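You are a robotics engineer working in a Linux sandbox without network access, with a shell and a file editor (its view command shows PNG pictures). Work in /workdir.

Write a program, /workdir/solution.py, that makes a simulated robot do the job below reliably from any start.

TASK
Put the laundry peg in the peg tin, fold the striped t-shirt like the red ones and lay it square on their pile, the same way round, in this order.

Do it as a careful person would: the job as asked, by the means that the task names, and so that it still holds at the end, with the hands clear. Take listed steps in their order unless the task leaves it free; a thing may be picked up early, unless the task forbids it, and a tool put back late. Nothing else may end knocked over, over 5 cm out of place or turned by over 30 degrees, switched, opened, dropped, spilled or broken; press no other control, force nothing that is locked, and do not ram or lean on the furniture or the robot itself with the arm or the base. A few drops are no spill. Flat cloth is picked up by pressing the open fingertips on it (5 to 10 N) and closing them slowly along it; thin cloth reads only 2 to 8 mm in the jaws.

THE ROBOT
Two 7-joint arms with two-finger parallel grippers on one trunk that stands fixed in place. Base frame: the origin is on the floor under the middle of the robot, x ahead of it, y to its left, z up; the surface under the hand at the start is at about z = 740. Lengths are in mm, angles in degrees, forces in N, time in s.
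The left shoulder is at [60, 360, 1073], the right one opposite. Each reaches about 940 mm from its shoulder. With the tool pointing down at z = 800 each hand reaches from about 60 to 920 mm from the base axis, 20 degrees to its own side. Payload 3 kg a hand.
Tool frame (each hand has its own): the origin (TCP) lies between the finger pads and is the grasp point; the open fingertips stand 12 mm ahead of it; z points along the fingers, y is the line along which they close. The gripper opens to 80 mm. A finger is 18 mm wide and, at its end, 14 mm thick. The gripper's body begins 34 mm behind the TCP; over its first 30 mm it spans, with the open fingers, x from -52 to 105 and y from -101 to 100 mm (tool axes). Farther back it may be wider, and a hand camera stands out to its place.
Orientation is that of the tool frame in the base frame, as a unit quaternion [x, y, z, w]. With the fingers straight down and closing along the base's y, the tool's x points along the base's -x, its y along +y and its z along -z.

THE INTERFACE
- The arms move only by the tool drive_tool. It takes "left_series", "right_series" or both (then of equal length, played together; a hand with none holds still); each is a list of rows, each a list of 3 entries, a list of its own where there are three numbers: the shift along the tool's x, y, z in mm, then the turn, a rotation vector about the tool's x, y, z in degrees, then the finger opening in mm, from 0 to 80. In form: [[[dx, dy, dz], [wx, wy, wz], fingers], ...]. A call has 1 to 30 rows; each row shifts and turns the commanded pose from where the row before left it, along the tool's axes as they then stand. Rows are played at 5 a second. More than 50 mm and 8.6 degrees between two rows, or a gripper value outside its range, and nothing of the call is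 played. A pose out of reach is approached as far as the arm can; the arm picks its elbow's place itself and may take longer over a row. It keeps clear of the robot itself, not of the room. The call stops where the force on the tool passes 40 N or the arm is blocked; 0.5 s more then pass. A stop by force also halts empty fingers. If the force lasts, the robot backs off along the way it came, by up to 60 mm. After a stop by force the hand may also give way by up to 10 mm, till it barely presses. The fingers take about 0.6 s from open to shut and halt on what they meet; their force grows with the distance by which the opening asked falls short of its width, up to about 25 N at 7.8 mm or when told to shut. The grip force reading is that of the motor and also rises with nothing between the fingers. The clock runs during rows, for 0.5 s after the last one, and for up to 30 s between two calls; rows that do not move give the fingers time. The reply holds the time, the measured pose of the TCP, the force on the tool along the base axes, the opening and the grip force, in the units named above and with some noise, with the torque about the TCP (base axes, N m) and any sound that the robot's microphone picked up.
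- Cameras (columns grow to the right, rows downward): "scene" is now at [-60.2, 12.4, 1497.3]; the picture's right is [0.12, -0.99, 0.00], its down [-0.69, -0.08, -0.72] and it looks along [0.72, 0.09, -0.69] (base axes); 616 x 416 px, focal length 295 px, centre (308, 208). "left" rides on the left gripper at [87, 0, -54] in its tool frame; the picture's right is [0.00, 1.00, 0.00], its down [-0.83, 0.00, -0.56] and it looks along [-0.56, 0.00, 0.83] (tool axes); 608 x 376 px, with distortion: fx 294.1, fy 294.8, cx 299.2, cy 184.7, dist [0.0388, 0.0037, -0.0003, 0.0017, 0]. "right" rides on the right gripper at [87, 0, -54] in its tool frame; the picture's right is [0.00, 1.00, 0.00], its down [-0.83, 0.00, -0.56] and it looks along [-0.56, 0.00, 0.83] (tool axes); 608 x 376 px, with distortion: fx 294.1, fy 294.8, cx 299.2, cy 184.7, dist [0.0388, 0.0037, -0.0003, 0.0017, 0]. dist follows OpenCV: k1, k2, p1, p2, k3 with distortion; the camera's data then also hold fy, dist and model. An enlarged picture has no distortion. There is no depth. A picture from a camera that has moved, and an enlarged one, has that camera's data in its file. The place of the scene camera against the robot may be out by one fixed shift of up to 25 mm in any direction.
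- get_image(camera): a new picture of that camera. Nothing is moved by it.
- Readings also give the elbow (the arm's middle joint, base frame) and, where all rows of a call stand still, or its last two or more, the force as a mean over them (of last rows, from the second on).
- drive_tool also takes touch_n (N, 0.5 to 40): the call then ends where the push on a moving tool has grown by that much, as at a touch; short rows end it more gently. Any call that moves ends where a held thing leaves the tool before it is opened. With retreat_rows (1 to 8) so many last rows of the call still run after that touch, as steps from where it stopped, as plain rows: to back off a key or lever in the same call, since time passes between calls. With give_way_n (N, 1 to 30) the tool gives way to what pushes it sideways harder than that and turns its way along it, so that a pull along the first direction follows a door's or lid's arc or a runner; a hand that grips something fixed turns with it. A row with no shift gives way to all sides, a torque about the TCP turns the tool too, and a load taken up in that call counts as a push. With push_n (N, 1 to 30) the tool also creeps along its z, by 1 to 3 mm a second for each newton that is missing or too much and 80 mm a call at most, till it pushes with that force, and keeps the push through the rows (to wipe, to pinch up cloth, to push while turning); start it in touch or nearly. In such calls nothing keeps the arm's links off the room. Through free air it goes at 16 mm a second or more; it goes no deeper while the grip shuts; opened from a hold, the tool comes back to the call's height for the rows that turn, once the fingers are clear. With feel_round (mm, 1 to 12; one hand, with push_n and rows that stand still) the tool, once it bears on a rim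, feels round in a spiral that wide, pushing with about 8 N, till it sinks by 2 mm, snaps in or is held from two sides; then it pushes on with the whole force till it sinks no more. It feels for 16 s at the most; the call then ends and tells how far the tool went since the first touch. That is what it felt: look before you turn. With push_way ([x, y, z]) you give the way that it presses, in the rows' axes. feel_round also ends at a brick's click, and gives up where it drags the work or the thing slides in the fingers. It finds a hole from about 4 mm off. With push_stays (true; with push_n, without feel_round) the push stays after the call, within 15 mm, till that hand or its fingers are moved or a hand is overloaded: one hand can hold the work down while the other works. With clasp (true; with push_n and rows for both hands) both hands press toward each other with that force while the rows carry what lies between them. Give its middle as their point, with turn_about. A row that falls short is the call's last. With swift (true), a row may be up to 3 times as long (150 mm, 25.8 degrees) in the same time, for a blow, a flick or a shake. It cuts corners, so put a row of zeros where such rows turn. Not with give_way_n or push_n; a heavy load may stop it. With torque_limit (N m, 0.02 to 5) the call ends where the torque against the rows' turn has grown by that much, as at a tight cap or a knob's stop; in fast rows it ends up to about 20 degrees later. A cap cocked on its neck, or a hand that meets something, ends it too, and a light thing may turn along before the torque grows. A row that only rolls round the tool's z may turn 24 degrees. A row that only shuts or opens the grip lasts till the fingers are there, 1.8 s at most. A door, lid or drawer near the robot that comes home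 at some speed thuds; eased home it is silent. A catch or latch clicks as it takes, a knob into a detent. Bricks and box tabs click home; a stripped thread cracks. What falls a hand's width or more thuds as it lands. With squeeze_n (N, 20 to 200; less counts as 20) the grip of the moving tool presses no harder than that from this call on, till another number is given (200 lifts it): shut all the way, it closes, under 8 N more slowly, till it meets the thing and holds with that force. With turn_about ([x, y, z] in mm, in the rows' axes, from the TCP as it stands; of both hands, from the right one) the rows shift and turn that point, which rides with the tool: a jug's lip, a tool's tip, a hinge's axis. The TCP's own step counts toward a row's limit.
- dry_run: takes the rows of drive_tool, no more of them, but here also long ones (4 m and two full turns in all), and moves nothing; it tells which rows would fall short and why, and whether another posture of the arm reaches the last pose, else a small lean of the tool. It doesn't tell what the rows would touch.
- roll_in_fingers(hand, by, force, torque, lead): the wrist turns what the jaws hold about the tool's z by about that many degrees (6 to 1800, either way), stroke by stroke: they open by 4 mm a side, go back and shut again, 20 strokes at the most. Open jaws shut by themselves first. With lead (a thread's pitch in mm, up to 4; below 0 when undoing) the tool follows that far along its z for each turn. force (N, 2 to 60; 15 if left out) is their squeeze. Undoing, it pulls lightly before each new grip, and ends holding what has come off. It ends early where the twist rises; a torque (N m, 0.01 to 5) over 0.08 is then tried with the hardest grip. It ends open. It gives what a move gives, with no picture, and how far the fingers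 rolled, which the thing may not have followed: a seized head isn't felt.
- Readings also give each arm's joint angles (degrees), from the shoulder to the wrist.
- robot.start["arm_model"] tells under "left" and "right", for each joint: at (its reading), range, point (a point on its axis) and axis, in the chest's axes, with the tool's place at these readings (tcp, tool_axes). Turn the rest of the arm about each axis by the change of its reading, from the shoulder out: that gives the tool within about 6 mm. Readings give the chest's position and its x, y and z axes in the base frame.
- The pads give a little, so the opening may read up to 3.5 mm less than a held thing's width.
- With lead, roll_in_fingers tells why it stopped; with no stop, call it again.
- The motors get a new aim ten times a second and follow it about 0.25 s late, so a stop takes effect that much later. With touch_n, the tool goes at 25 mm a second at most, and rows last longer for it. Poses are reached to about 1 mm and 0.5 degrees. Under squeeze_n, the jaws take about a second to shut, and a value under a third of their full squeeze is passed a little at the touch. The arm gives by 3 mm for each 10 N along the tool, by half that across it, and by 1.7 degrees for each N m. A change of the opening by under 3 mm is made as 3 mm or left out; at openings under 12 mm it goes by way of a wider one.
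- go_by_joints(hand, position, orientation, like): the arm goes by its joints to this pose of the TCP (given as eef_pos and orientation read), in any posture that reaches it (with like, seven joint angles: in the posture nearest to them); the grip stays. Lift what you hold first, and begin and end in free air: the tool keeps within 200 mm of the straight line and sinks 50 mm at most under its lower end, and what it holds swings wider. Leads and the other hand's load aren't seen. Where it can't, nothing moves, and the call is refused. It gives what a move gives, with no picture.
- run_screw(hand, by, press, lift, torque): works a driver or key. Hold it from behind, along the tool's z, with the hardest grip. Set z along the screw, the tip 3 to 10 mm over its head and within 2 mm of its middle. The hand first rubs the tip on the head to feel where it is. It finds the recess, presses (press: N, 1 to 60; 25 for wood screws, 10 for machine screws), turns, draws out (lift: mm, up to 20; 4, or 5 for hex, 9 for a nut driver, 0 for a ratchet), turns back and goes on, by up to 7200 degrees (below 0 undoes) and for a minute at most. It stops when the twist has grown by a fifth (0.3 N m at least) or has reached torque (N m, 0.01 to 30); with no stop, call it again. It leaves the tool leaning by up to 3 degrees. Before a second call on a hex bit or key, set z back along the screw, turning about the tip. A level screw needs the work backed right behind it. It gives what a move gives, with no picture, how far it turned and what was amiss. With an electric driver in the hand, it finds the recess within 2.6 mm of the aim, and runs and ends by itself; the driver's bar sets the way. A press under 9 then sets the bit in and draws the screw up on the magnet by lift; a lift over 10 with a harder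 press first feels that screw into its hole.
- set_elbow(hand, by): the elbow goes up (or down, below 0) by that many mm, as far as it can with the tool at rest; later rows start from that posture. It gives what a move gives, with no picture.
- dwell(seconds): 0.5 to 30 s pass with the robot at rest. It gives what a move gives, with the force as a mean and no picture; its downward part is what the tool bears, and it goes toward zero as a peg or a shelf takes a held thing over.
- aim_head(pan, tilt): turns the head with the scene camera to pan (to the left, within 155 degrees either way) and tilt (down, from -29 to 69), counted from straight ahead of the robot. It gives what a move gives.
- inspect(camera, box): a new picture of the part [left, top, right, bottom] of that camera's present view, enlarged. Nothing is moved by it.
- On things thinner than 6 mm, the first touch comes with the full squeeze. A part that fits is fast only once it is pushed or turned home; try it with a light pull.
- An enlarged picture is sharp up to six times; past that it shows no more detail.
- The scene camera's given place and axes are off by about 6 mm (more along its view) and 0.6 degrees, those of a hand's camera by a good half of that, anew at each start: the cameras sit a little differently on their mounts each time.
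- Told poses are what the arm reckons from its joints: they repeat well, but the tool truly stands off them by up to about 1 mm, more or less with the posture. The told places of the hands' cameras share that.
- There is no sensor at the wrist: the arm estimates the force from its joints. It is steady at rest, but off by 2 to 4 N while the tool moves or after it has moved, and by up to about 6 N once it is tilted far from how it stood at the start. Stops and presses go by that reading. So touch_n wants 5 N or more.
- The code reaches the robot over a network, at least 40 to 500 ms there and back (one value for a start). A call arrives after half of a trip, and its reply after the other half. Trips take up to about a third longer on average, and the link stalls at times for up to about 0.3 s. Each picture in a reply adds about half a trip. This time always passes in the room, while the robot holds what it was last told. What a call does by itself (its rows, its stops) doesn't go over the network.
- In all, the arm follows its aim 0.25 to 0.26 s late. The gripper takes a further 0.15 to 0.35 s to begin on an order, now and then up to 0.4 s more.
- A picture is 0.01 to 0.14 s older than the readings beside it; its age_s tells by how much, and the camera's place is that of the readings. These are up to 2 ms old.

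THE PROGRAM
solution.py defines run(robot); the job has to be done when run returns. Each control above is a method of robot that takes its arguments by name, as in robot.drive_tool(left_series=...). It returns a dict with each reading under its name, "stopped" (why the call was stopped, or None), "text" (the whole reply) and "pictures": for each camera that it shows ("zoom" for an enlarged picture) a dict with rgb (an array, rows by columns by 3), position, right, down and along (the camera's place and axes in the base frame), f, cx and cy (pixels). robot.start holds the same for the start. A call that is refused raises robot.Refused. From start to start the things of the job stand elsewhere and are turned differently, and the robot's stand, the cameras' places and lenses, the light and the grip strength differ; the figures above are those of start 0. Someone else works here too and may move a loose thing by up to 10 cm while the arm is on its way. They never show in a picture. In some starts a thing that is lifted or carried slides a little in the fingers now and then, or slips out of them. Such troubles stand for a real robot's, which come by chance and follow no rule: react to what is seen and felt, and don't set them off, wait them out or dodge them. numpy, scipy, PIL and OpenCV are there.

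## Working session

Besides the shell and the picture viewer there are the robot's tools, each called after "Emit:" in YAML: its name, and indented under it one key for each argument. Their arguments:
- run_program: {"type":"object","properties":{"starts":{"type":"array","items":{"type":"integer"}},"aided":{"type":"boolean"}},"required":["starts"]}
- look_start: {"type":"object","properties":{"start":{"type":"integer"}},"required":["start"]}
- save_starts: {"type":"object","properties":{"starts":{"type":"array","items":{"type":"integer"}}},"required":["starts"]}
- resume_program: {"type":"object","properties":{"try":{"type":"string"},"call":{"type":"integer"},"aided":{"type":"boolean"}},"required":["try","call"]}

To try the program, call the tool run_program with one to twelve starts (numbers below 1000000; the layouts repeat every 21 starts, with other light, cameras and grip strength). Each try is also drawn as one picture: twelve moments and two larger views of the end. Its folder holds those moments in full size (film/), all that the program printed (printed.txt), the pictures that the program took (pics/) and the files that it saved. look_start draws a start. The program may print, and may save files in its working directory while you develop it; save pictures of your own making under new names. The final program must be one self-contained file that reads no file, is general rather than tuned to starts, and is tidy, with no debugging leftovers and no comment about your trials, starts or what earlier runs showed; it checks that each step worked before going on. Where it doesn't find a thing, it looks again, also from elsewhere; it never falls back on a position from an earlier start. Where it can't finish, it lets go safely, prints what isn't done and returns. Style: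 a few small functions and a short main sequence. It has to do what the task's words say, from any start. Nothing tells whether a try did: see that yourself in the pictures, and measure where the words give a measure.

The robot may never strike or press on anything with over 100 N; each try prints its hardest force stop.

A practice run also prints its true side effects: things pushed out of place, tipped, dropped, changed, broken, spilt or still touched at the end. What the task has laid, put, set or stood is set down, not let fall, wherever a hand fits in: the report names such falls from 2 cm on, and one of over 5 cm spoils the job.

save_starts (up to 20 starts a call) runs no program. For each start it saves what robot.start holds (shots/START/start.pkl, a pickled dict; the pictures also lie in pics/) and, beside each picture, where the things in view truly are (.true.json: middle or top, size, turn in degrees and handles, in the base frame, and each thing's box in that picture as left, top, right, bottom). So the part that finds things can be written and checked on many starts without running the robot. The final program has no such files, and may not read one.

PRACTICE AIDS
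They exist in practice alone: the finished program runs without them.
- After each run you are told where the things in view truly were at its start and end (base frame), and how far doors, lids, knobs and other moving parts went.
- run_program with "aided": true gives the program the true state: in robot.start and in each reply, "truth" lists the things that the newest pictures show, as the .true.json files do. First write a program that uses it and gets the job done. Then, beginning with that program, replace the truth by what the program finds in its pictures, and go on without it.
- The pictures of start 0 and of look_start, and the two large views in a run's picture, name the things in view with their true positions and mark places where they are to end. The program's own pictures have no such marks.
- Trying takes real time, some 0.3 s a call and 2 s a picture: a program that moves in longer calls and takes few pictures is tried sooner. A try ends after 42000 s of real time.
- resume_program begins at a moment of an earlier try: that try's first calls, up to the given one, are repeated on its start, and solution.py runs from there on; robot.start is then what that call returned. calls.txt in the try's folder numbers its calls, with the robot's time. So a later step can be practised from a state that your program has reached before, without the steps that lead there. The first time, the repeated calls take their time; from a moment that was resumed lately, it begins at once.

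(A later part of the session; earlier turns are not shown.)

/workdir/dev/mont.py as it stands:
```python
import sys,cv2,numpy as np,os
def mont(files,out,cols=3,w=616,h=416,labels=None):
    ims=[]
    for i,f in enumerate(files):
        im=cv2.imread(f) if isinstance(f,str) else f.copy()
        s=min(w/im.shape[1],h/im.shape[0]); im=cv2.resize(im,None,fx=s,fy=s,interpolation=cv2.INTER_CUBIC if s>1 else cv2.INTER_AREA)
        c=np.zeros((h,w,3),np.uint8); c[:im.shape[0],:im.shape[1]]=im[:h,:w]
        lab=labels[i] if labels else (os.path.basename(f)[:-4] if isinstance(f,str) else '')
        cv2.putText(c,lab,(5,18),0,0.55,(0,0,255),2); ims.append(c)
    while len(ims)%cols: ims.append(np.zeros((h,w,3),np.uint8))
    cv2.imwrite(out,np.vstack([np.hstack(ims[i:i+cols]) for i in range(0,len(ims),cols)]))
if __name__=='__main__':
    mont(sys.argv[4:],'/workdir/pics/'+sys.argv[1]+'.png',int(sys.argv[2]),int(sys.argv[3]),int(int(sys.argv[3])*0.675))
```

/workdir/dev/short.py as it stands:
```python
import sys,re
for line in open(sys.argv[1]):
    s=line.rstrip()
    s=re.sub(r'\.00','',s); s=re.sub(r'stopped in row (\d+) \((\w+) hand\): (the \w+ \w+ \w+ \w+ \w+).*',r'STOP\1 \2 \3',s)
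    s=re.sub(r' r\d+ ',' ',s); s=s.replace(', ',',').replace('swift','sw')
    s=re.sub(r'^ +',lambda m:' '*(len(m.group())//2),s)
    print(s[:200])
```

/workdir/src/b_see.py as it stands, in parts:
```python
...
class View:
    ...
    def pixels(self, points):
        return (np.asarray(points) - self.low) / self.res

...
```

View /workdir/pics/m1.png

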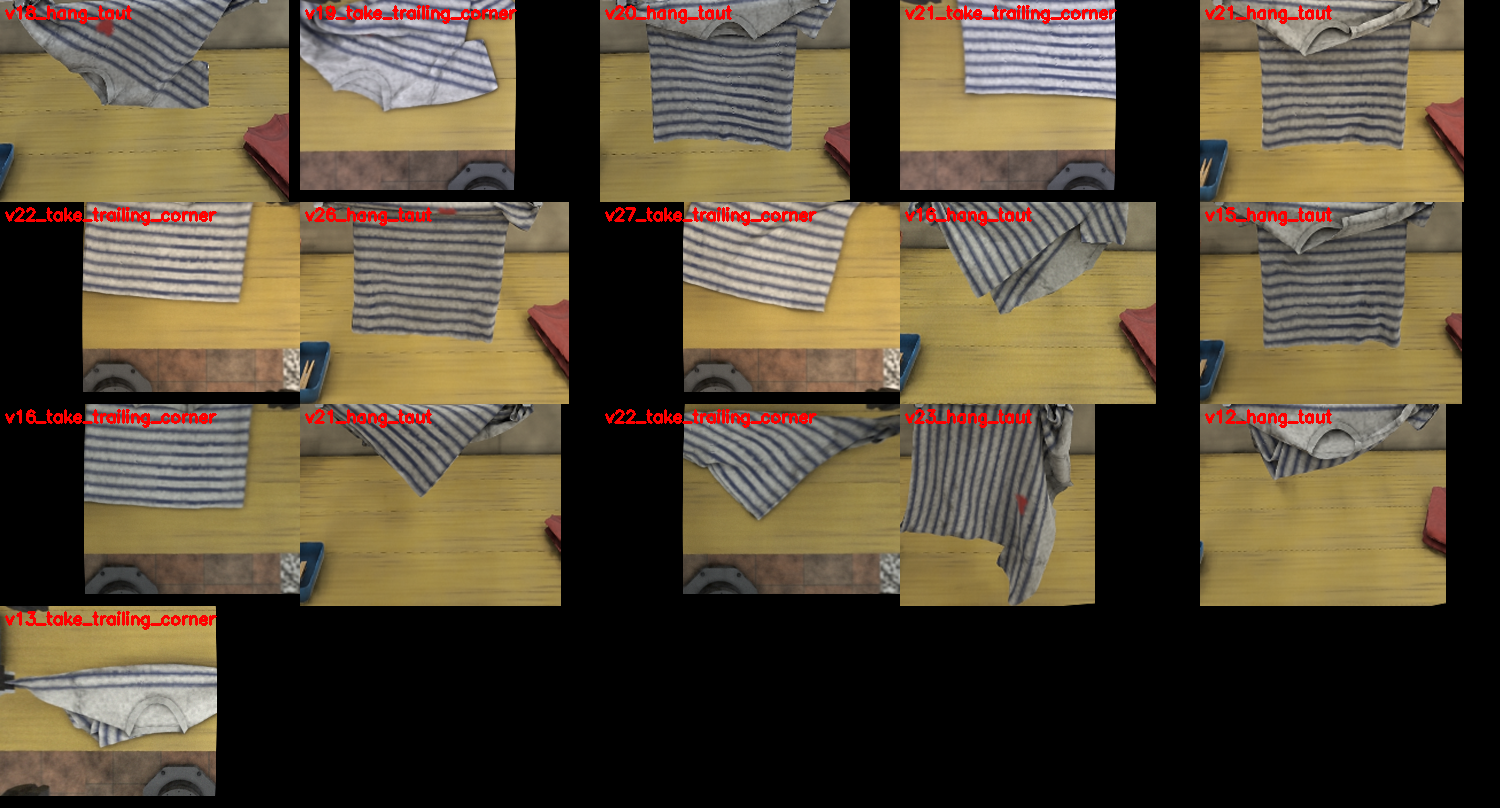

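```bash
cd /workdir && python3 - <<'EOF'
import pickle,glob,cv2,numpy as np,sys
sys.path.insert(0,'dev')
from mont import mont
ns={}; exec(open('src/a_head.py').read()+open('src/b_see.py').read(),ns)
ims=[];labs=[]
for s in (0,1,3,13,15):
    f=sorted(glob.glob(f'runs/008_start{s}/v*_fold_sides.pkl'))[0]
    pic,a,k,truth=pickle.load(open(f,'rb'))
    t=[t for t in truth if t['name'].startswith('striped')][0]
    c=np.array(t['centre'][:2])
    v=ns['View'](pic,c-170,c+170,750,0.8)
    im=v.rgb[...,::-1].copy()
    for i,p in enumerate(t['own_corners']+[t['neck']]):
        q=v.pixels(p[:2]); cv2.circle(im,(int(q[1]),int(q[0])),4,[(0,0,255),(0,128,255),(0,255,0),(255,255,0),(255,0,255)][i],-1)
    ims.append(im[::-1,::-1].copy());labs.append(str(s))
mont(ims,'pics/m1.png',5,300,300,labs)
import json
for s in range(21):
    for f in glob.glob(f'shots/{s}/pics/*scene*.true.json'):
        tr=json.load(open(f)); tr=tr if isinstance(tr,list) else tr.get('things',tr)
        for t in tr:
            if t['name'].startswith('striped'):
                c=np.array(t['centre'][:2]); print(s,c,[np.round(np.array(p[:2])-c).astype(int).tolist() for p in t['own_corners']],t['lies_open'])
EOF
ls runs/008_start15/film
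```

```text
0 [801. 102.] [[-49, -28], [3, 6], [38, -59], [-54, 110]] 0.22
1 [721. -50.] [[-51, -22], [4, 6], [31, -62], [-42, 116]] 0.22
2 [708. -57.] [[-55, -6], [6, 4], [12, -69], [-5, 123]] 0.22
3 [737.  79.] [[-42, -35], [3, 7], [48, -51], [-72, 100]] 0.22
4 [689.  44.] [[-53, -15], [5, 5], [22, -66], [-25, 121]] 0.22
5 [782. -70.] [[-54, -14], [5, 5], [22, -66], [-24, 121]] 0.22
6 [731.  33.] [[-58, -2], [6, 3], [4, -71], [5, 123]] 0.22
7 [735.   8.] [[-42, -36], [2, 7], [49, -49], [-76, 98]] 0.22
8 [ 753. -155.] [[-49, -28], [3, 6], [37, -59], [-54, 111]] 0.22
9 [702. -75.] [[-49, -27], [4, 6], [37, -60], [-50, 112]] 0.22
10 [762.  -1.] [[-37, -41], [1, 7], [55, -43], [-87, 88]] 0.22
11 [686.   9.] [[-43, -36], [2, 7], [48, -50], [-74, 99]] 0.22
12 [ 686. -159.] [[-51, -23], [4, 5], [31, -63], [-42, 115]] 0.22
13 [767.  52.] [[-51, -22], [4, 6], [31, -62], [-42, 116]] 0.22
14 [722.  32.] [[-49, -26], [4, 6], [37, -60], [-50, 112]] 0.22
15 [737. -70.] [[-39, -39], [2, 7], [52, -47], [-80, 93]] 0.22
16 [692.  27.] [[-51, -23], [4, 6], [32, -62], [-44, 115]] 0.22
17 [ 777. -111.] [[-51, -21], [5, 5], [30, -64], [-39, 116]] 0.22
18 [ 599. -465.] [[-44, 33], [7, -1], [-39, -58], [81, 92]] 0.22
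19 [781. 111.] [[-53, -15], [5, 5], [23, -66], [-26, 121]] 0.22
20 [ 798. -118.] [[-49, -26], [4, 6], [36, -60], [-49, 113]] 0.22
00_0s.png
01_7s.png
02_28s.png
03_47s.png
04_67s.png
05_96s.png
06_114s.png
07_146s.png
08_174s.png
09_210s.png
10_246s.png
11_277s.png
```

View /workdir/pics/m1.png

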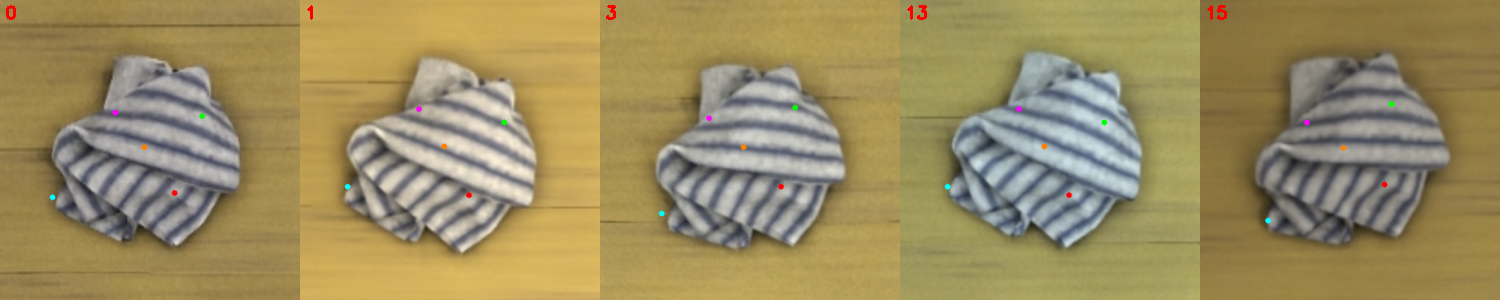

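```bash
cd /workdir && python3 dev/short.py runs/008_start3/log.txt | sed -n '/> fold_sides/,$p' | grep -E "truth|push_n|<|!|STOP| w0.0" | grep -v "> trail" | uniq | head -36; echo =====; python3 dev/short.py runs/008_start1/log.txt | grep -B7 -A3 -E "! +(pick_peg|bring|set_peg)" | cut -c1-130 | head -40;  python3 dev/short.py runs/008_start1/log.txt | sed -n '/> fold_sides/,$p' | grep -E "truth|< trail|< hang|! +(tr|ta|ho|pi)" | uniq | head -30
```

```text
  truth (737,79,762) ((695,44,743),(740,86,742),(785,28,741),(665,179,742)) neck (773,125,742) open 0.22 top 805
 < fit_shirt Lie([647.1,8.7],8.6)
    #30 t39.5 push_n R[714,58,766] F[0,-2,4] w60.0 g0
   < pinch_heap (right,[714.0,56.0])
     truth (659,-220,808) ((653,-295,861),(640,-239,838),(668,-241,741),(581,-77,741)) neck (687,-143,742) open 0.23 top 906
   < trail ([618.9,-80.2],276.94)
   #40 t59.8 push_n R[620,-81,755] F[1,-2,6] w44.2 g0
     truth (657,-110,773) ((680,-48,747),(653,58,741),(656,81,741),(640,-291,872)) neck (583,-146,750) open 0.32 top 888
   < trail ([668.8,70.6],427.53)
   #48 t78.3 push_n L[670,70,754] F[-2,5,8] w43.8 g0
   #51 t89.9 touch_n L[667,217,1195] F[-1,2,-2] w4.0 g29 R[666,-218,1200] F[1,0,-1] w4.3 g6 STOP5 left the force on the tool changed
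    truth (669,7,1132) ((698,67,1115),(667,191,1185),(667,219,1185),(655,-227,1187)) neck (605,-21,1103) open 0.24 top 1205
    truth (670,7,1132) ((698,67,1115),(667,191,1185),(667,219,1185),(655,-227,1187)) neck (606,-21,1103) open 0.24 top 1205
  < hang_taut ([..],0.62)
    truth (630,12,765) ((640,70,746),(652,188,819),(652,216,820),(639,-240,752)) neck (562,-16,760) open 0.32 top 839
   #61 t101.8 push_n R[579,68,863] F[0,-1,0] w44.0 g0
   #62 t103.6 R[579,68,860] F[1,-1,0] w0.0 g22
   !  take_trailing_corner it slipped out of the fingers
  !  spread_out it slipped out of the fingers
 !  fold_sides it slipped out of the fingers
  truth (642,-30,761) ((667,58,749),(663,-22,791),(649,3,791),(641,-241,752)) neck (570,-15,761) open 0.24 top 815
 < fit_shirt Lie([691.7,-100.6],168.9)
    #71 t120.1 push_n R[634,1,776] F[1,-1,4] w60.0 g0
   < pinch_heap (right,[634.0,0.0])
     truth (659,-184,799) ((639,-197,834),(679,-267,855),(656,-252,870),(647,8,754)) neck (629,-228,746) open 0.19 top 901
   < trail ([664.7,3.9],356.41)
   #81 t140.5 push_n R[665,4,756] F[-1,-2,7] w44.3 g0
     truth (669,-119,780) ((694,-60,786),(644,39,742),(716,71,741),(652,-280,876)) neck (640,-123,750) open 0.28 top 889
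   < trail ([699.3,53.5],412.03)
   #91 t164.8 push_n R[701,53,755] F[1,-1,3] w43.8 g0
     truth (642,-111,769) ((622,129,742),(682,-16,774),(650,-246,879),(640,29,741)) neck (649,-125,776) open 0.30 top 889
   < trail ([628.4,106.8],462.51)
   #99 t182.1 push_n L[628,107,752] F[-2,6,8] w44.3 g1
   #100 t183.3 L[629,106,752] F[-2,3,-1] w13.8 g0 STOP2 left the force on the tool passed
   !  hold_two_corners STOP2 left the force on the tool passed
  !  spread_out STOP2 left the force on the tool passed
=====
  #11 t11.7 sw L[470,429,1020] F[1,-2,-2] w80.0 g0 R[700,-282,856] F[0,-1,1] w80.0 g0
   truth (721,-50,762) ((670,-72,743),(725,-44,742),(752,-112,741),(679,66,742)) neck (767,-15,742) open 0.22 top 805
   view v05_pick_peg
  < find_peg ([687.7,-280.3],84.49,15.28,-2.86)
  #13 t13.7 R[688,-281,784] F[0,-1,2] w46.0 g0
  #14 t15.5 touch_n R[688,-280,756] F[-1,-2,2] w46.0 g0
  #15 t17.2 R[687,-281,786] F[-1,-1,2] w0.0 g23
  !  pick_peg it slipped out of the fingers
 > let_go . .
  #16 t18.9 L[470,429,1080] F[-2,0,-1] w80.0 g0 R[687,-281,846] F[0,-1,-1] w28.0 g0
  #17 t20.8 sw L[470,429,1020] F[0,0,0] w80.0 g0 R[471,-470,1020] F[-2,-2,2] w80.0 g0
  truth (721,-50,762) ((670,-72,743),(725,-44,742),(752,-112,741),(679,66,742)) neck (767,-15,742) open 0.22 top 805
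     truth (658,-271,794) ((641,-316,741),(660,-323,763),(680,-351,741),(619,-79,744)) neck (676,-218,741) open 0.28 top 894
   < trail ([620.5,-97.8],292.87)
     truth (664,-120,773) ((666,-29,787),(648,53,742),(689,79,753),(645,-292,876)) neck (679,-111,787) open 0.33 top 888
   < trail ([697.8,65.4],458.38)
    truth (666,-52,1087) ((661,-201,882),(666,99,882),(664,203,1195),(657,-251,1192)) neck (614,-43,1119) open 0.18 top 1203
    truth (665,-52,1087) ((660,-201,882),(665,99,883),(664,203,1195),(657,-251,1192)) neck (615,-43,1118) open 0.18 top 1204
  < hang_taut ([..],0.87)
    truth (818,-71,753) ((614,-214,742),(638,97,742),(876,158,749),(871,-249,826)) neck (815,-66,746) open 0.69 top 838
   !  take_trailing_corner it slipped out of the fingers
  truth (767,-22,751) ((614,-214,742),(638,97,742),(874,160,748),(611,-18,745)) neck (821,-45,760) open 0.48 top 790
     truth (659,-196,785) ((648,-191,741),(611,-60,741),(717,-46,741),(622,-337,787)) neck (614,-209,774) open 0.26 top 891
   < trail ([712.3,-59.3],337.85)
     truth (635,-107,771) ((621,71,749),(654,-122,742),(652,-293,870),(631,95,749)) neck (693,-145,749) open 0.28 top 885
   < trail ([621.3,88.6],482.24)
    truth (663,-38,1108) ((667,128,919),(657,-170,905),(665,-254,1187),(666,201,1189)) neck (684,-48,1114) open 0.16 top 1213
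    truth (663,-38,1108) ((668,127,919),(657,-170,905),(665,-254,1187),(666,201,1189)) neck (685,-48,1114) open 0.16 top 1213
  < hang_taut ([..],0.97)
    truth (804,-81,755) ((668,130,742),(595,-170,749),(860,-254,822),(881,116,741)) neck (880,-113,751) open 0.63 top 836
   !  take_trailing_corner it slipped out of the fingers
  truth (759,-37,752) ((668,130,742),(595,-170,749),(626,-1,750),(882,116,741)) neck (823,-98,774) open 0.47 top 799
    !  pinch_heap it slipped out of the fingers
   !  hold_two_corners it slipped out of the fingers
  truth (759,-37,752) ((668,130,742),(595,-170,749),(625,-1,750),(883,116,741)) neck (823,-96,775) open 0.47 top 798
    !  pinch_heap it slipped out of the fingers
   !  hold_two_corners it slipped out of the fingers
```

```bash
cd /workdir && python3 - <<'EOF'
import pickle,glob,cv2,numpy as np,sys
sys.path.insert(0,'dev')
from mont import mont
ns={}; exec(open('src/a_head.py').read()+open('src/b_see.py').read(),ns)
ims=[];labs=[]
for s in (0,1,3,13,15):
  for f in sorted(glob.glob(f'runs/008_start{s}/v*_trail.pkl')):
    pic,a,k,truth=pickle.load(open(f,'rb'))
    t=[t for t in truth if t['name'].startswith('striped')][0]
    z=[p[2] for p in t['own_corners']]
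    if max(z)<862: continue
    v=ns['View'](pic,*a[:3],1.5)
    im=v.rgb[...,::-1].copy()
    for i,p in enumerate(t['own_corners']+[t['neck']]):
        q=v.pixels(p[:2]); cv2.circle(im,(int(q[1]),int(q[0])),4,[(0,0,255),(0,128,255),(0,255,0),(255,255,0),(255,0,255)][i],-1)
    ims.append(im[::-1,::-1].copy());labs.append(f'{s} {f[-13:-10]} held{np.argmax(z)}')
mont(ims,'pics/m1.png',4,386,266,labs)
EOF
ls dev; grep -n "push_n" dev/*.py | head
```

```text
base.py
build.sh
e1.py
e2.py
e3.py
fake.py
mont.py
names.py
short.py
t_fit.py
t_hang.py
t_pile.py
t_scene.py
wrap.py
x.py
dev/e1.py:19:    rep = b.fingers(['left'], [50] * 5, push_n=7); b.say(); print(rep['text'])
dev/e1.py:20:    rep = b.fingers(['left'], [45, 40, 35, 30, 25, 20, 15, 10, 5, 0, 0, 0], push_n=7); b.say(); print(rep['text'])
dev/e3.py:20:        b.fingers([h], [opening] * 5, push_n=7); b.say('pushed'); b.fingers([h], [0, 0, 0], push_n=7)
dev/e3.py:22:        b.fingers([h], [opening] * 5, push_n=7); b.say('pushed'); b.fingers([h], [0, 0])
dev/e3.py:24:        b.fingers([h], [opening] * 5 + [opening * 0.66, opening * 0.33, 0, 0], push_n=7)
dev/e3.py:26:        b.fingers([h], [opening] * 5, push_n=9); b.say('pushed'); b.fingers([h], [0, 0], squeeze_n=30)
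dev/fake.py:38:            if 'push_n' in kw: p[2]=757
```

View /workdir/pics/m1.png

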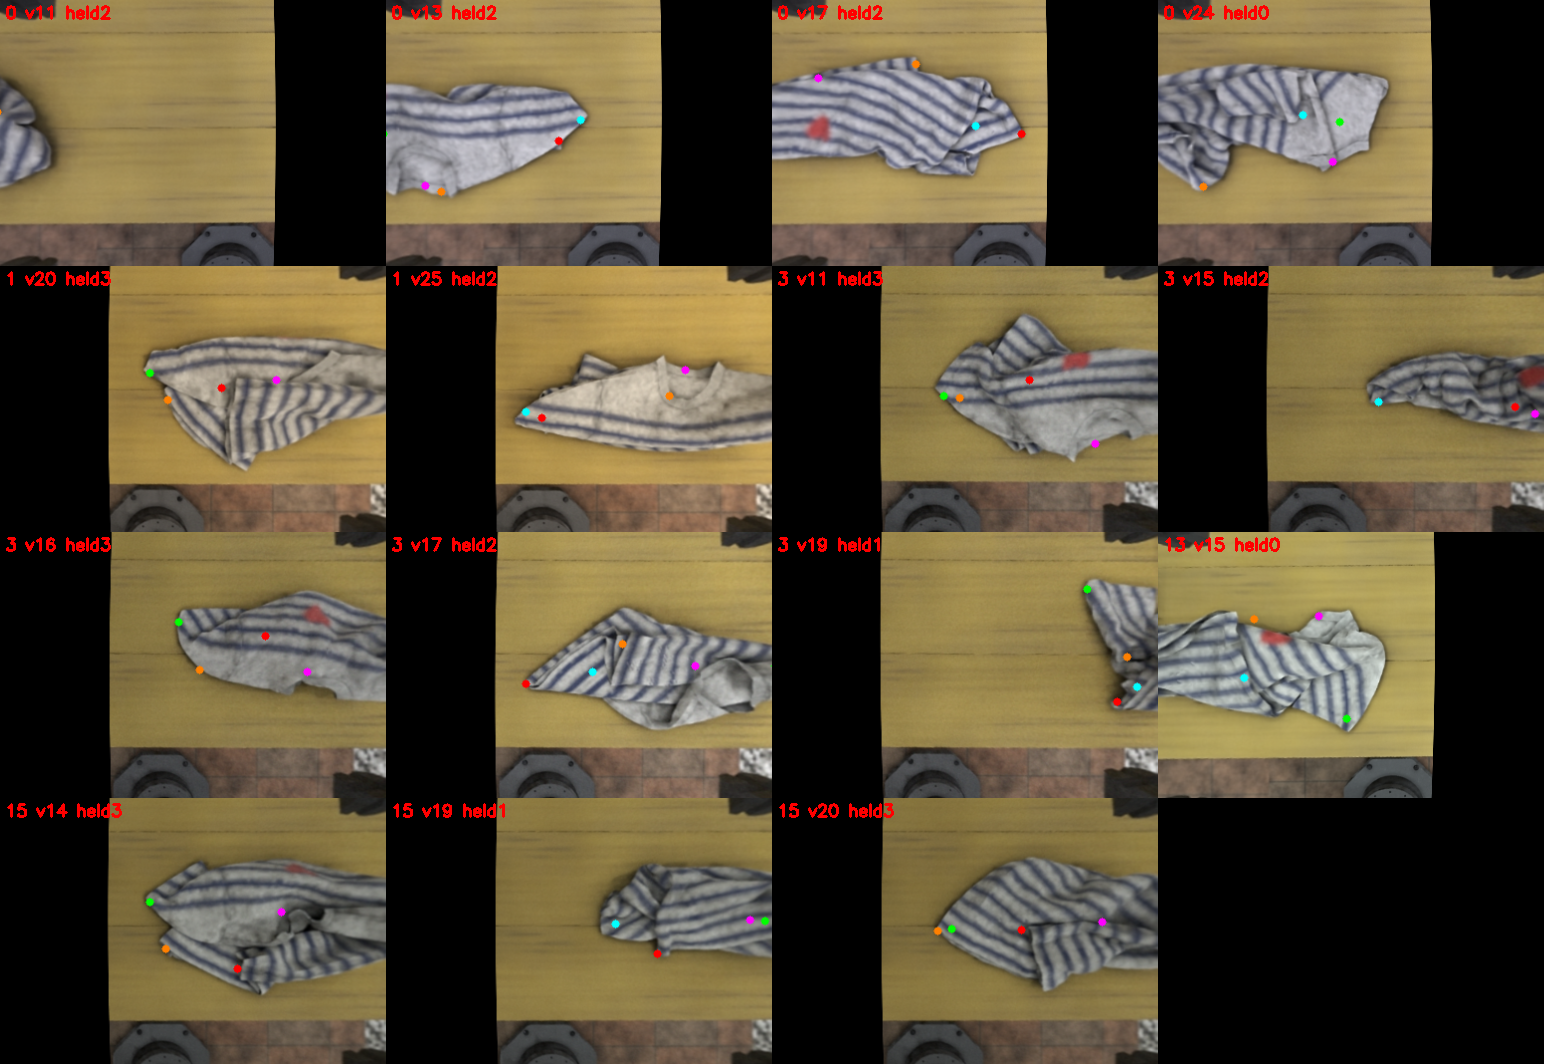

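```bash
cd /workdir && sed -n 10,40p dev/e3.py | cut -c1-170; ls runs; for d in runs/006_start{0,1,2,3}; do echo $d; grep -h -m6 -E "pushed|pinch|closed" $d/log.txt $d/printed.txt 2>/dev/null | cut -c1-170; done; python3 -c "
import pickle
s=pickle.load(open('shots/0/start.pkl','rb'))
for h in ('left','right'): print([j['range'] for j in s['arm_model'][h]['joints']] if 'joints' in s['arm_model'][h] else s['arm_model'][h].keys())"
```

```text
    log(name, t and (t['own_corners'], t['neck'], t['lies_open']))
    return p, t
def box_at(p, X, half):
    u, v = project(p, X); half = half * p['f'] / 295
    return [int(max(0, u - half * 1.45)), int(max(0, v - half)), int(min(616, u + half * 1.45)), int(min(416, v + half))]
def pinch(b, h, xy, yaw, top=790, opening=50):
    b.grip[h] = opening
    b.go(**{h: flat(h, [xy[0], xy[1], top + 40], yaw)})
    b.go(**{h: flat(h, [xy[0], xy[1], top - 20], yaw)}); b.say('above')
    if V == 0:
        b.fingers([h], [opening] * 5, push_n=7); b.say('pushed'); b.fingers([h], [0, 0, 0], push_n=7)
    elif V == 1:
        b.fingers([h], [opening] * 5, push_n=7); b.say('pushed'); b.fingers([h], [0, 0])
    elif V == 2:
        b.fingers([h], [opening] * 5 + [opening * 0.66, opening * 0.33, 0, 0], push_n=7)
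    else:
        b.fingers([h], [opening] * 5, push_n=9); b.say('pushed'); b.fingers([h], [0, 0], squeeze_n=30)
    b.say('shut')
def tail(p, start, way, tin):
    im, ok, X = topview(p, 515, 1000, start[1] - 700, start[1] + 700)
    f = cv2.GaussianBlur(im, (0, 0), 1).astype(float) + 1
    m = ok & (f[..., 2] / f[..., 0] > 0.68) & (f[..., 2] / f[..., 0] < 2.2) & (f[..., 1] > 0.7 * f[..., 0]) & (np.abs(X[..., :2] - tin[:2]).max(-1) > 80)
    m = cv2.morphologyEx(m.astype(np.uint8), cv2.MORPH_OPEN, np.ones((3, 3), np.uint8))
    n, lab, st, _ = cv2.connectedComponentsWithStats(m)
    if n < 2: return None
    P = X[lab == 1 + np.argmax(st[1:, 4])][:, :2]; tip = P[np.argmax(P @ way)]
    return P[np.linalg.norm(P - tip, axis=1) < 40].mean(0)
def run(robot):
    b = Bot(robot); b.sc = robot.start['pictures']['scene']
    c = np.array(shirt(robot.start)['centre']); tin = np.array([t for t in robot.start['truth'] if t['name'] == 'peg tin'][0]['centre'])
    yc = tin[1] - 330; xc = 670; mid = [xc, yc, 1000]
003_start6
004_start0
005_start12
005_start16
005_start18
005_start5
005_start6
005_start8
006_start0
006_start1
006_start10
006_start11
006_start13
006_start14
006_start16
006_start2
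006_start3
006_start4
006_start7
006_start9
008_start0
008_start1
008_start13
008_start15
008_start3
runs/006_start0
pushed t 7.2 real 264 ('l', [788.4, 81.6, 782.4], [0.2, -0.9, 2.1], 59.9, 0.0) ('r', [520.1, -309.8, 1020.0], [0.0, 0.5, 2.3], 79.9, 0.0)
pushed t 26.2 real 1330 ('l', [670.0, 330.4, 860.8], [0.3, -0.4, 1.3], 7.2, 17.4) ('r', [653.8, 144.1, 762.2], [0.5, 3.1, 2.3], 50.0, 0.1)
pinch0 ([[608.0, 211.0, 742.0], [667.0, 268.0, 770.0], [647.0, 191.0, 768.0], [660.0, 150.0, 740.0]], [671.0, 177.0, 754.0], 0.16)
pushed t 50.4 real 2332 ('l', [585.7, 168.0, 758.6], [-0.6, 1.1, 2.2], 49.9, 0.0) ('r', [671.8, -187.6, 922.1], [0.3, -0.4, 0.5], 6.7, 14.3)
pinch1 ([[638.0, -32.0, 741.0], [587.0, 160.0, 741.0], [708.0, 59.0, 741.0], [672.0, -186.0, 896.0]], [718.0, -152.0, 790.0], 0.32)
pushed t 80.2 real 3612 ('l', [724.4, 155.7, 760.7], [1.3, 1.6, 2.2], 50.0, 0.0) ('r', [800.5, -136.2, 800.9], [0.4, 0.2, -0.1], 6.7, 14.6)
runs/006_start1
pushed t 7.5 real 205 ('l', [519.5, 300.1, 1019.4], [-1.1, -0.1, -0.1], 80.0, 0.0) ('r', [696.9, -9.6, 782.7], [-0.2, -1.1, 2.3], 60.0, 0.0)
pushed t 26.1 real 1105 ('l', [600.1, -126.7, 760.4], [0.3, 0.0, 2.4], 50.0, 0.0) ('r', [672.0, -339.3, 859.6], [-0.5, -1.2, 1.0], 6.5, 14.0)
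pinch0 ([[647.0, -345.0, 747.0], [658.0, -269.0, 760.0], [669.0, -243.0, 742.0], [591.0, -107.0, 743.0]], [688.0, -172.0, 743.0], 0.28)
pushed t 47.6 real 1551 ('l', [670.4, 180.1, 1079.0], [-0.7, -1.8, -0.6], 0.0, 20.8) ('r', [644.9, -311.4, 777.2], [0.2, -1.5, 6.6], 50.0, 0.3)
pinch1 ([[626.0, -332.0, 748.0], [652.0, -268.0, 746.0], [664.0, -240.0, 741.0], [594.0, -102.0, 745.0]], [688.0, -172.0, 742.0], 0.26)
pushed t 70.9 real 2604 ('l', [800.5, 204.9, 800.1], [0.0, -1.9, -1.7], 0.0, 21.4) ('r', [741.5, -387.4, 799.1], [-2.3, -0.5, 8.0], 49.2, 0.0)
runs/006_start2
pinch0 ([[664.0, -336.0, 816.0], [647.0, -320.0, 753.0], [654.0, -315.0, 741.0], [642.0, -46.0, 741.0]], [688.0, -173.0, 742.0], 0.27)
pinch1 ([[699.0, -19.0, 746.0], [611.0, -160.0, 741.0], [739.0, -128.0, 741.0], [670.0, 205.0, 952.0]], [669.0, 108.0, 746.0], 0.31)
pinch3 ([[660.0, -66.0, 743.0], [782.0, -312.0, 749.0], [734.0, -265.0, 749.0], [802.0, 170.0, 785.0]], [771.0, -9.0, 742.0], 0.33)
runs/006_start3
pushed t 6.8 real 177 ('l', [675.0, 56.1, 773.8], [-0.7, 4.6, -0.4], 60.0, 0.0) ('r', [520.2, -359.7, 1019.8], [0.3, -1.0, 0.2], 80.0, 0.0)
pushed t 26.0 real 687 ('l', [669.8, 278.6, 1079.1], [0.2, 2.3, 0.2], 0.0, 15.1) ('r', [710.1, -1.4, 758.5], [-0.1, -2.0, 6.5], 49.9, 0.2)
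pinch0 ([[687.0, 44.0, 742.0], [737.0, 85.0, 741.0], [774.0, 21.0, 741.0], [664.0, 179.0, 741.0]], [772.0, 121.0, 743.0], 0.21)
pushed t 49.2 real 1685 ('l', [642.3, 111.3, 754.3], [-2.6, 3.6, 10.5], 50.1, 0.5) ('r', [671.8, -239.2, 860.1], [0.6, -0.8, 0.0], 4.5, 28.7)
pinch1 ([[644.0, -124.0, 741.0], [659.0, -191.0, 752.0], [647.0, -212.0, 741.0], [644.0, 125.0, 749.0]], [685.0, -35.0, 744.0], 0.33)
pushed t 73.4 real 2729 ('l', [800.2, 191.1, 800.3], [-1.9, 3.5, -3.0], 4.2, 29.0) ('r', [804.5, -186.0, 754.9], [-0.2, -1.9, 3.7], 49.8, 0.1)
dict_keys(['at', 'range', 'point', 'axis', 'slides', 'tcp', 'tool_axes'])
dict_keys(['at', 'range', 'point', 'axis', 'slides', 'tcp', 'tool_axes'])
```

```bash
cd /workdir && python3 -c "
import pickle
s=pickle.load(open('shots/0/start.pkl','rb'))
for h in ('left','right'): print(s['arm_model'][h]['range'], s['arm_model'][h]['at'])"; cat dev/fake.py | head -120; grep -n "joint" runs/008_start0/calls.txt | head -3; head -c 600 runs/008_start0/calls.txt
```

```text
[[-164.0, 164.0], [-99.0, 99.0], [-164.0, 164.0], [6.0, 174.0], [-164.0, 164.0], [-33.0, 179.0], [-209.0, 119.0]] [0.55, -14.4, -0.15, 134.28, -0.05, 60.15, 0.37]
[[-164.0, 164.0], [-99.0, 99.0], [-164.0, 164.0], [6.0, 174.0], [-164.0, 164.0], [-33.0, 179.0], [-209.0, 119.0]] [15.34, 16.77, 4.51, 97.53, -1.43, 65.76, 20.27]
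"""Kinematic stand-in with painted pictures: catches plain bugs, checks reach and clearance."""
import pickle,sys,json,os,numpy as np,cv2,inspect
from scipy.spatial.transform import Rotation as Rot
N=int(sys.argv[1])
os.makedirs(f'/tmp/f_start{N}',exist_ok=True); os.chdir(f'/tmp/f_start{N}')
G={'__name__':'s'}; exec(compile(open('/workdir/solution.py').read(),'/workdir/solution.py','exec'),G)
Lie,OUT,way=G['Lie'],G['OUTLINE'],G['way']
def inside(P,poly):
    poly=np.array(poly,float); m=np.zeros(P.shape[:-1],bool)
    for a,b in zip(poly,np.roll(poly,1,0)):
        m^=((a[1]>P[...,1])!=(b[1]>P[...,1]))&(P[...,0]<(b[0]-a[0])*(P[...,1]-a[1])/(b[1]-a[1]+1e-9)+a[0])
    return m
def rect(l,w): return [(-w/2,-l/2),(w/2,-l/2),(w/2,l/2),(-w/2,l/2)]
class Fake:
    class Refused(Exception): pass
    def __init__(s,n):
        s.start=pickle.load(open(f'/workdir/shots/{n}/start.pkl','rb'))
        T=json.load(open(f'/workdir/shots/{n}/pics/000_scene.true.json'))['things']
        s.st=dict(s.start); s.cams=dict(s.start['pictures']); s.count={}
        g=lambda k,d: np.array(([t['centre'][:2] for t in T if t['name'].startswith(k)] or [d])[0],float)
        s.heap=g('striped',0); s.tin=g('peg tin',(740,150)); s.pile=g('folded',(780,s.tin[1]-730)); s.peg=g('laundry',0); s.edge=s.tin[0]-226
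        s.pegheld=None; s.worst={}
    def where(s): return [f.function for f in inspect.stack(0)]
    def drive_tool(s,**kw):
        W=[w for w in s.where() if w in G['TRACE_STEPS'].split()]; w=W[0] if W else '-'
        for h in('left','right'):
            rows=kw.get(h+'_series')
            if not rows: continue
            assert len(rows)<=30; n=len(rows)
            p=np.array(s.st[h+'_eef_pos']);R=Rot.from_quat(s.st[h+'_orientation'])
            if 'touch_n' in kw and w=='hang_taut': rows=rows[:5]
            for d,r,g in rows:
                k=3 if kw.get('swift') else 1
                assert np.linalg.norm(d)<=50*k and np.linalg.norm(r)<=8.6*k and 0<=g<=80,(d,r,g)
                p=p+R.apply(d);R=R*Rot.from_rotvec(r,degrees=True)
                low=min((p+R.apply([x,y,-34]))[2] for x in(-52,105) for y in(-100,100))
                a=s.worst.setdefault(w,[0,9999]); a[0]=max(a[0],G['stretch'](h,G['Aim'](p,R))); a[1]=min(a[1],low)
            if 'push_n' in kw: p[2]=757
            if 'pick_peg' in W and g==0: s.pegheld=h
            if s.pegheld==h: s.peg=p[:2].copy()
            if s.pegheld==h and g>0: s.pegheld=None
            s.st[h+'_eef_pos']=p.round(1).tolist();s.st[h+'_orientation']=R.as_quat().tolist();s.st[h+'_width']=max(g,3)
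        s.st['time_s']=round(s.st['time_s']+n*0.2+0.7,1); s.st['pictures']={}
        return dict(s.st)
    def paint(s,c):
        H,Wd=c['rgb'].shape[:2]; u,v=np.meshgrid((np.arange(Wd)-c['cx'])/c['f'],(np.arange(H)-c['cy'])/c['f'])
        d=u[...,None]*c['right']+v[...,None]*c['down']+np.array(c['along']); o=np.array(c['position'])
        at=lambda z:(o+d*((z-o[2])/np.minimum(d[...,2:],-1e-3)))[...,:2]
        im=np.zeros((H,Wd,3),np.uint8); im[:]=(110,75,60); P=at(740)
        im[(P[...,0]>s.edge)&(P[...,0]<1300)&(P[...,1]<s.tin[1]+290)&(P[...,1]>s.tin[1]-1100)]=(170,148,70)
        im[inside(Lie(s.tin,0).own(at(773)),rect(125,85))]=(30,70,110)
        O=Lie(s.pile,15).own(at(776)); im[inside(O,rect(229,189))]=(150,70,66); im[(np.abs(np.hypot(O[...,0],O[...,1]-110)-55)<5)&(O[...,1]<108)]=(110,50,46)
        if not s.pegheld: im[inside(Lie(s.peg,20).own(at(752)),rect(80,14))]=(200,172,118)
        W=s.where(); w=[x for x in W if x in G['TRACE_STEPS'].split()]; w=w[0] if w else '-'; k=s.count[w]=s.count.get(w,0)+1
        def cloth(Q,poly,heart=False,yoke=325):
            m=inside(Q,poly); im[m]=(170,170,165); im[m&(Q[...,1]%24<9)&(Q[...,1]<yoke)]=(80,84,100)
            if heart: im[np.hypot(Q[...,0]-50,Q[...,1]-280)<13]=(190,80,75)
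        L,R=(np.array(s.st[h+'_eef_pos']) for h in('left','right')); yc=s.tin[1]-330; c_=1 if yc>0 else -1; P=at(745)
        flat=lambda x:Lie((s.edge+x,yc-220*c_),90*c_+3)
        if w=='trail':
            A=L if s.st['left_width']<10 else R; sg=np.sign(A[1]-yc); l=200 if k==1 else 420
            cloth(Lie(A[:2],-90*sg).own(P),[(0,0),(70,l-70),(0,l),(-70,l-70)],yoke=999)
        elif w=='hang_taut':
            X=o+d*((L[0]-o[0])/d[...,:1]); Q=np.stack([X[...,2]-L[2],X[...,1]-yc],-1)
            m=inside(Q,[(0,-200),(0,200),(-300,-60*c_)]); im[m]=(170,170,165); im[m&((Q@way(45 if k==1 else 90))%24<9)]=(80,84,100)
        elif w=='take_trailing_corner': cloth(Lie((830,yc),180).own(P),[(-200,0),(200,0),(0,260)])
        elif w=='fold_sides' and k==2: cloth(flat(75).own(P),OUT,True)
        elif w=='fold_sides' and k>=3: Q=flat(104).own(P); Q[Q[...,0]*flat(0).far<-92]=9999; cloth(Q,OUT)
        elif w=='fold_in_half': cloth(flat(104).own(P),[(-92,0),(92,0),(92,430),(-92,430)])
        elif w=='lay_on_pile' and k==1: cloth(flat(104).own(P),[(-92,205),(92,205),(92,435),(-92,435)],yoke=420)
        elif w=='lay_on_pile': cloth(Lie(s.pile-320*way(15),15).own(at(796)),[(-92,205),(92,205),(92,435),(-92,435)],True)
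        else: Q=Lie(s.heap,40).own(at(760)); cloth(Q,[110*way(a) for a in range(0,360,40)])
        return dict(c,rgb=cv2.GaussianBlur(im,(0,0),0.7))
    def get_image(s,camera):
        c=dict(s.cams[camera])
        if camera!='scene':
            R=Rot.from_quat(s.st[camera+'_orientation']); c['dist']=[0]*5
            c.update(position=s.st[camera+'_eef_pos']+R.apply([87,0,-54]),right=R.apply([0,1,0]),down=R.apply([-.829,0,-.559]),along=R.apply([-.559,0,.829]))
        s.st['time_s']+=0.3
        return dict(s.st,pictures={camera:s.paint(c) if camera!='scene' else c})
    def inspect(s,camera,box):
        c=dict(s.cams[camera]); assert box[2]>box[0] and box[3]>box[1]
        return dict(s.st,pictures={'zoom':s.paint(c)})
    def __getattr__(s,k): return lambda **kw: dict(s.st)
F=Fake(N); G['run'](F)
print({k:(round(a),round(b)) for k,(a,b) in F.worst.items() if a>712 or b<752})
1 2.0 s drive_tool
2 2.2 s get_image
3 2.6 s inspect
4 5.3 s drive_tool
5 5.5 s get_image
6 7.9 s drive_tool
7 8.1 s get_image
8 8.5 s inspect
9 11.4 s drive_tool
10 11.7 s get_image
11 13.1 s drive_tool
12 13.3 s get_image
13 14.6 s drive_tool
14 16.5 s drive_tool
15 18.2 s drive_tool
16 19.4 s drive_tool
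17 22.8 s drive_tool
18 23.0 s get_image
19 24.5 s drive_tool
20 24.7 s get_image
21 26.0 s drive_tool
22 28.4 s drive_tool
23 30.4 s drive_tool
24 32.1 s drive_tool
25 32.4 s get_image
26 34.6 s drive_tool
27 34.8 s get_image
28 37.3 s drive_tool
29 38.4 s drive_tool
30 41.4 s drive_tool
31
```

```bash
cd /workdir && sed -n 1,8p dev/e3.py | cut -c1-120 | grep -n "V *="; for s in 0 4 16 1 9 13 2 6 10 14 3 7 11; do echo -n "s$s V$((s%4)): "; cat runs/006_start$s/log.txt 2>/dev/null | python3 -c "
import sys,re
t0=None
for l in sys.stdin:
    m=re.match(r'(above|pushed|shut) t ([\d.]+) real \d+ (.*)',l)
    if not m: continue
    hs=eval('['+m.group(3).replace(') (','),(')+']'); h=min(hs,key=lambda a:a[1][2])
    if m.group(1)=='above': t0=float(m.group(2))
    if m.group(1)=='shut': print(f'[{float(m.group(2))-t0:.1f}s z{h[1][2]:.0f} F{h[2][2]:.0f} w{h[3]} g{h[4]:.0f}]',end=' ')
print()"; done
```

```text
1:V = START % 4
s0 V0: [5.5s z768 F6 w7.9 g19] [4.9s z757 F7 w7.0 g16] [7.9s z756 F7 w7.6 g13] [4.5s z757 F7 w0.7 g25] 
s4 V0: [4.7s z769 F7 w10.6 g29] [4.1s z754 F9 w4.0 g27] [4.7s z755 F6 w4.6 g31] [4.2s z757 F6 w2.3 g31] 
s16 V0: [5.0s z768 F8 w8.1 g18] [4.5s z755 F7 w5.2 g30] [5.0s z755 F7 w3.9 g30] [4.1s z760 F6 w3.6 g30] 
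s1 V1: [4.5s z783 F2 w6.5 g15] [3.8s z760 F2 w0.0 g20] [4.2s z777 F7 w8.0 g25] [5.4s z800 F6 w4.5 g30] 
s9 V1: [4.5s z779 F1 w8.6 g18] [7.7s z756 F0 w4.3 g10] [5.1s z756 F4 w5.0 g30] [5.8s z768 F-2 w5.0 g30] 
s13 V1: [4.9s z782 F2 w7.0 g31] [3.2s z756 F1 w3.6 g12] [3.2s z760 F3 w2.4 g36] [3.1s z763 F2 w1.9 g36] 
s2 V2: [8.0s z764 F7 w8.2 g21] [9.2s z755 F7 w6.0 g5] [4.2s z758 F6 w3.6 g28] [8.7s z760 F7 w5.6 g3] 
s6 V2: 
s10 V2: [4.5s z773 F6 w8.6 g32] [3.0s z757 F7 w5.5 g44] [8.4s z759 F7 w5.9 g7] [3.2s z757 F6 w2.7 g44] 
s14 V2: [5.0s z773 F5 w8.0 g24] [4.8s z754 F7 w3.9 g29] [4.7s z755 F7 w3.8 g29] [3.4s z756 F7 w3.9 g25] 
s3 V3: [7.5s z774 F-3 w0.0 g15] [4.5s z758 F6 w4.6 g29] [4.5s z754 F9 w4.2 g28] [7.5s z755 F3 w4.5 g10] 
s7 V3: [4.3s z773 F1 w6.7 g31] [4.1s z757 F1 w3.5 g36] [4.0s z754 F6 w4.1 g35] [4.2s z754 F6 w3.2 g34] 
s11 V3: [4.4s z777 F2 w0.0 g20] [4.3s z757 F8 w4.6 g35] [4.3s z755 F3 w3.8 g39] [4.2s z754 F2 w3.8 g40] 
```

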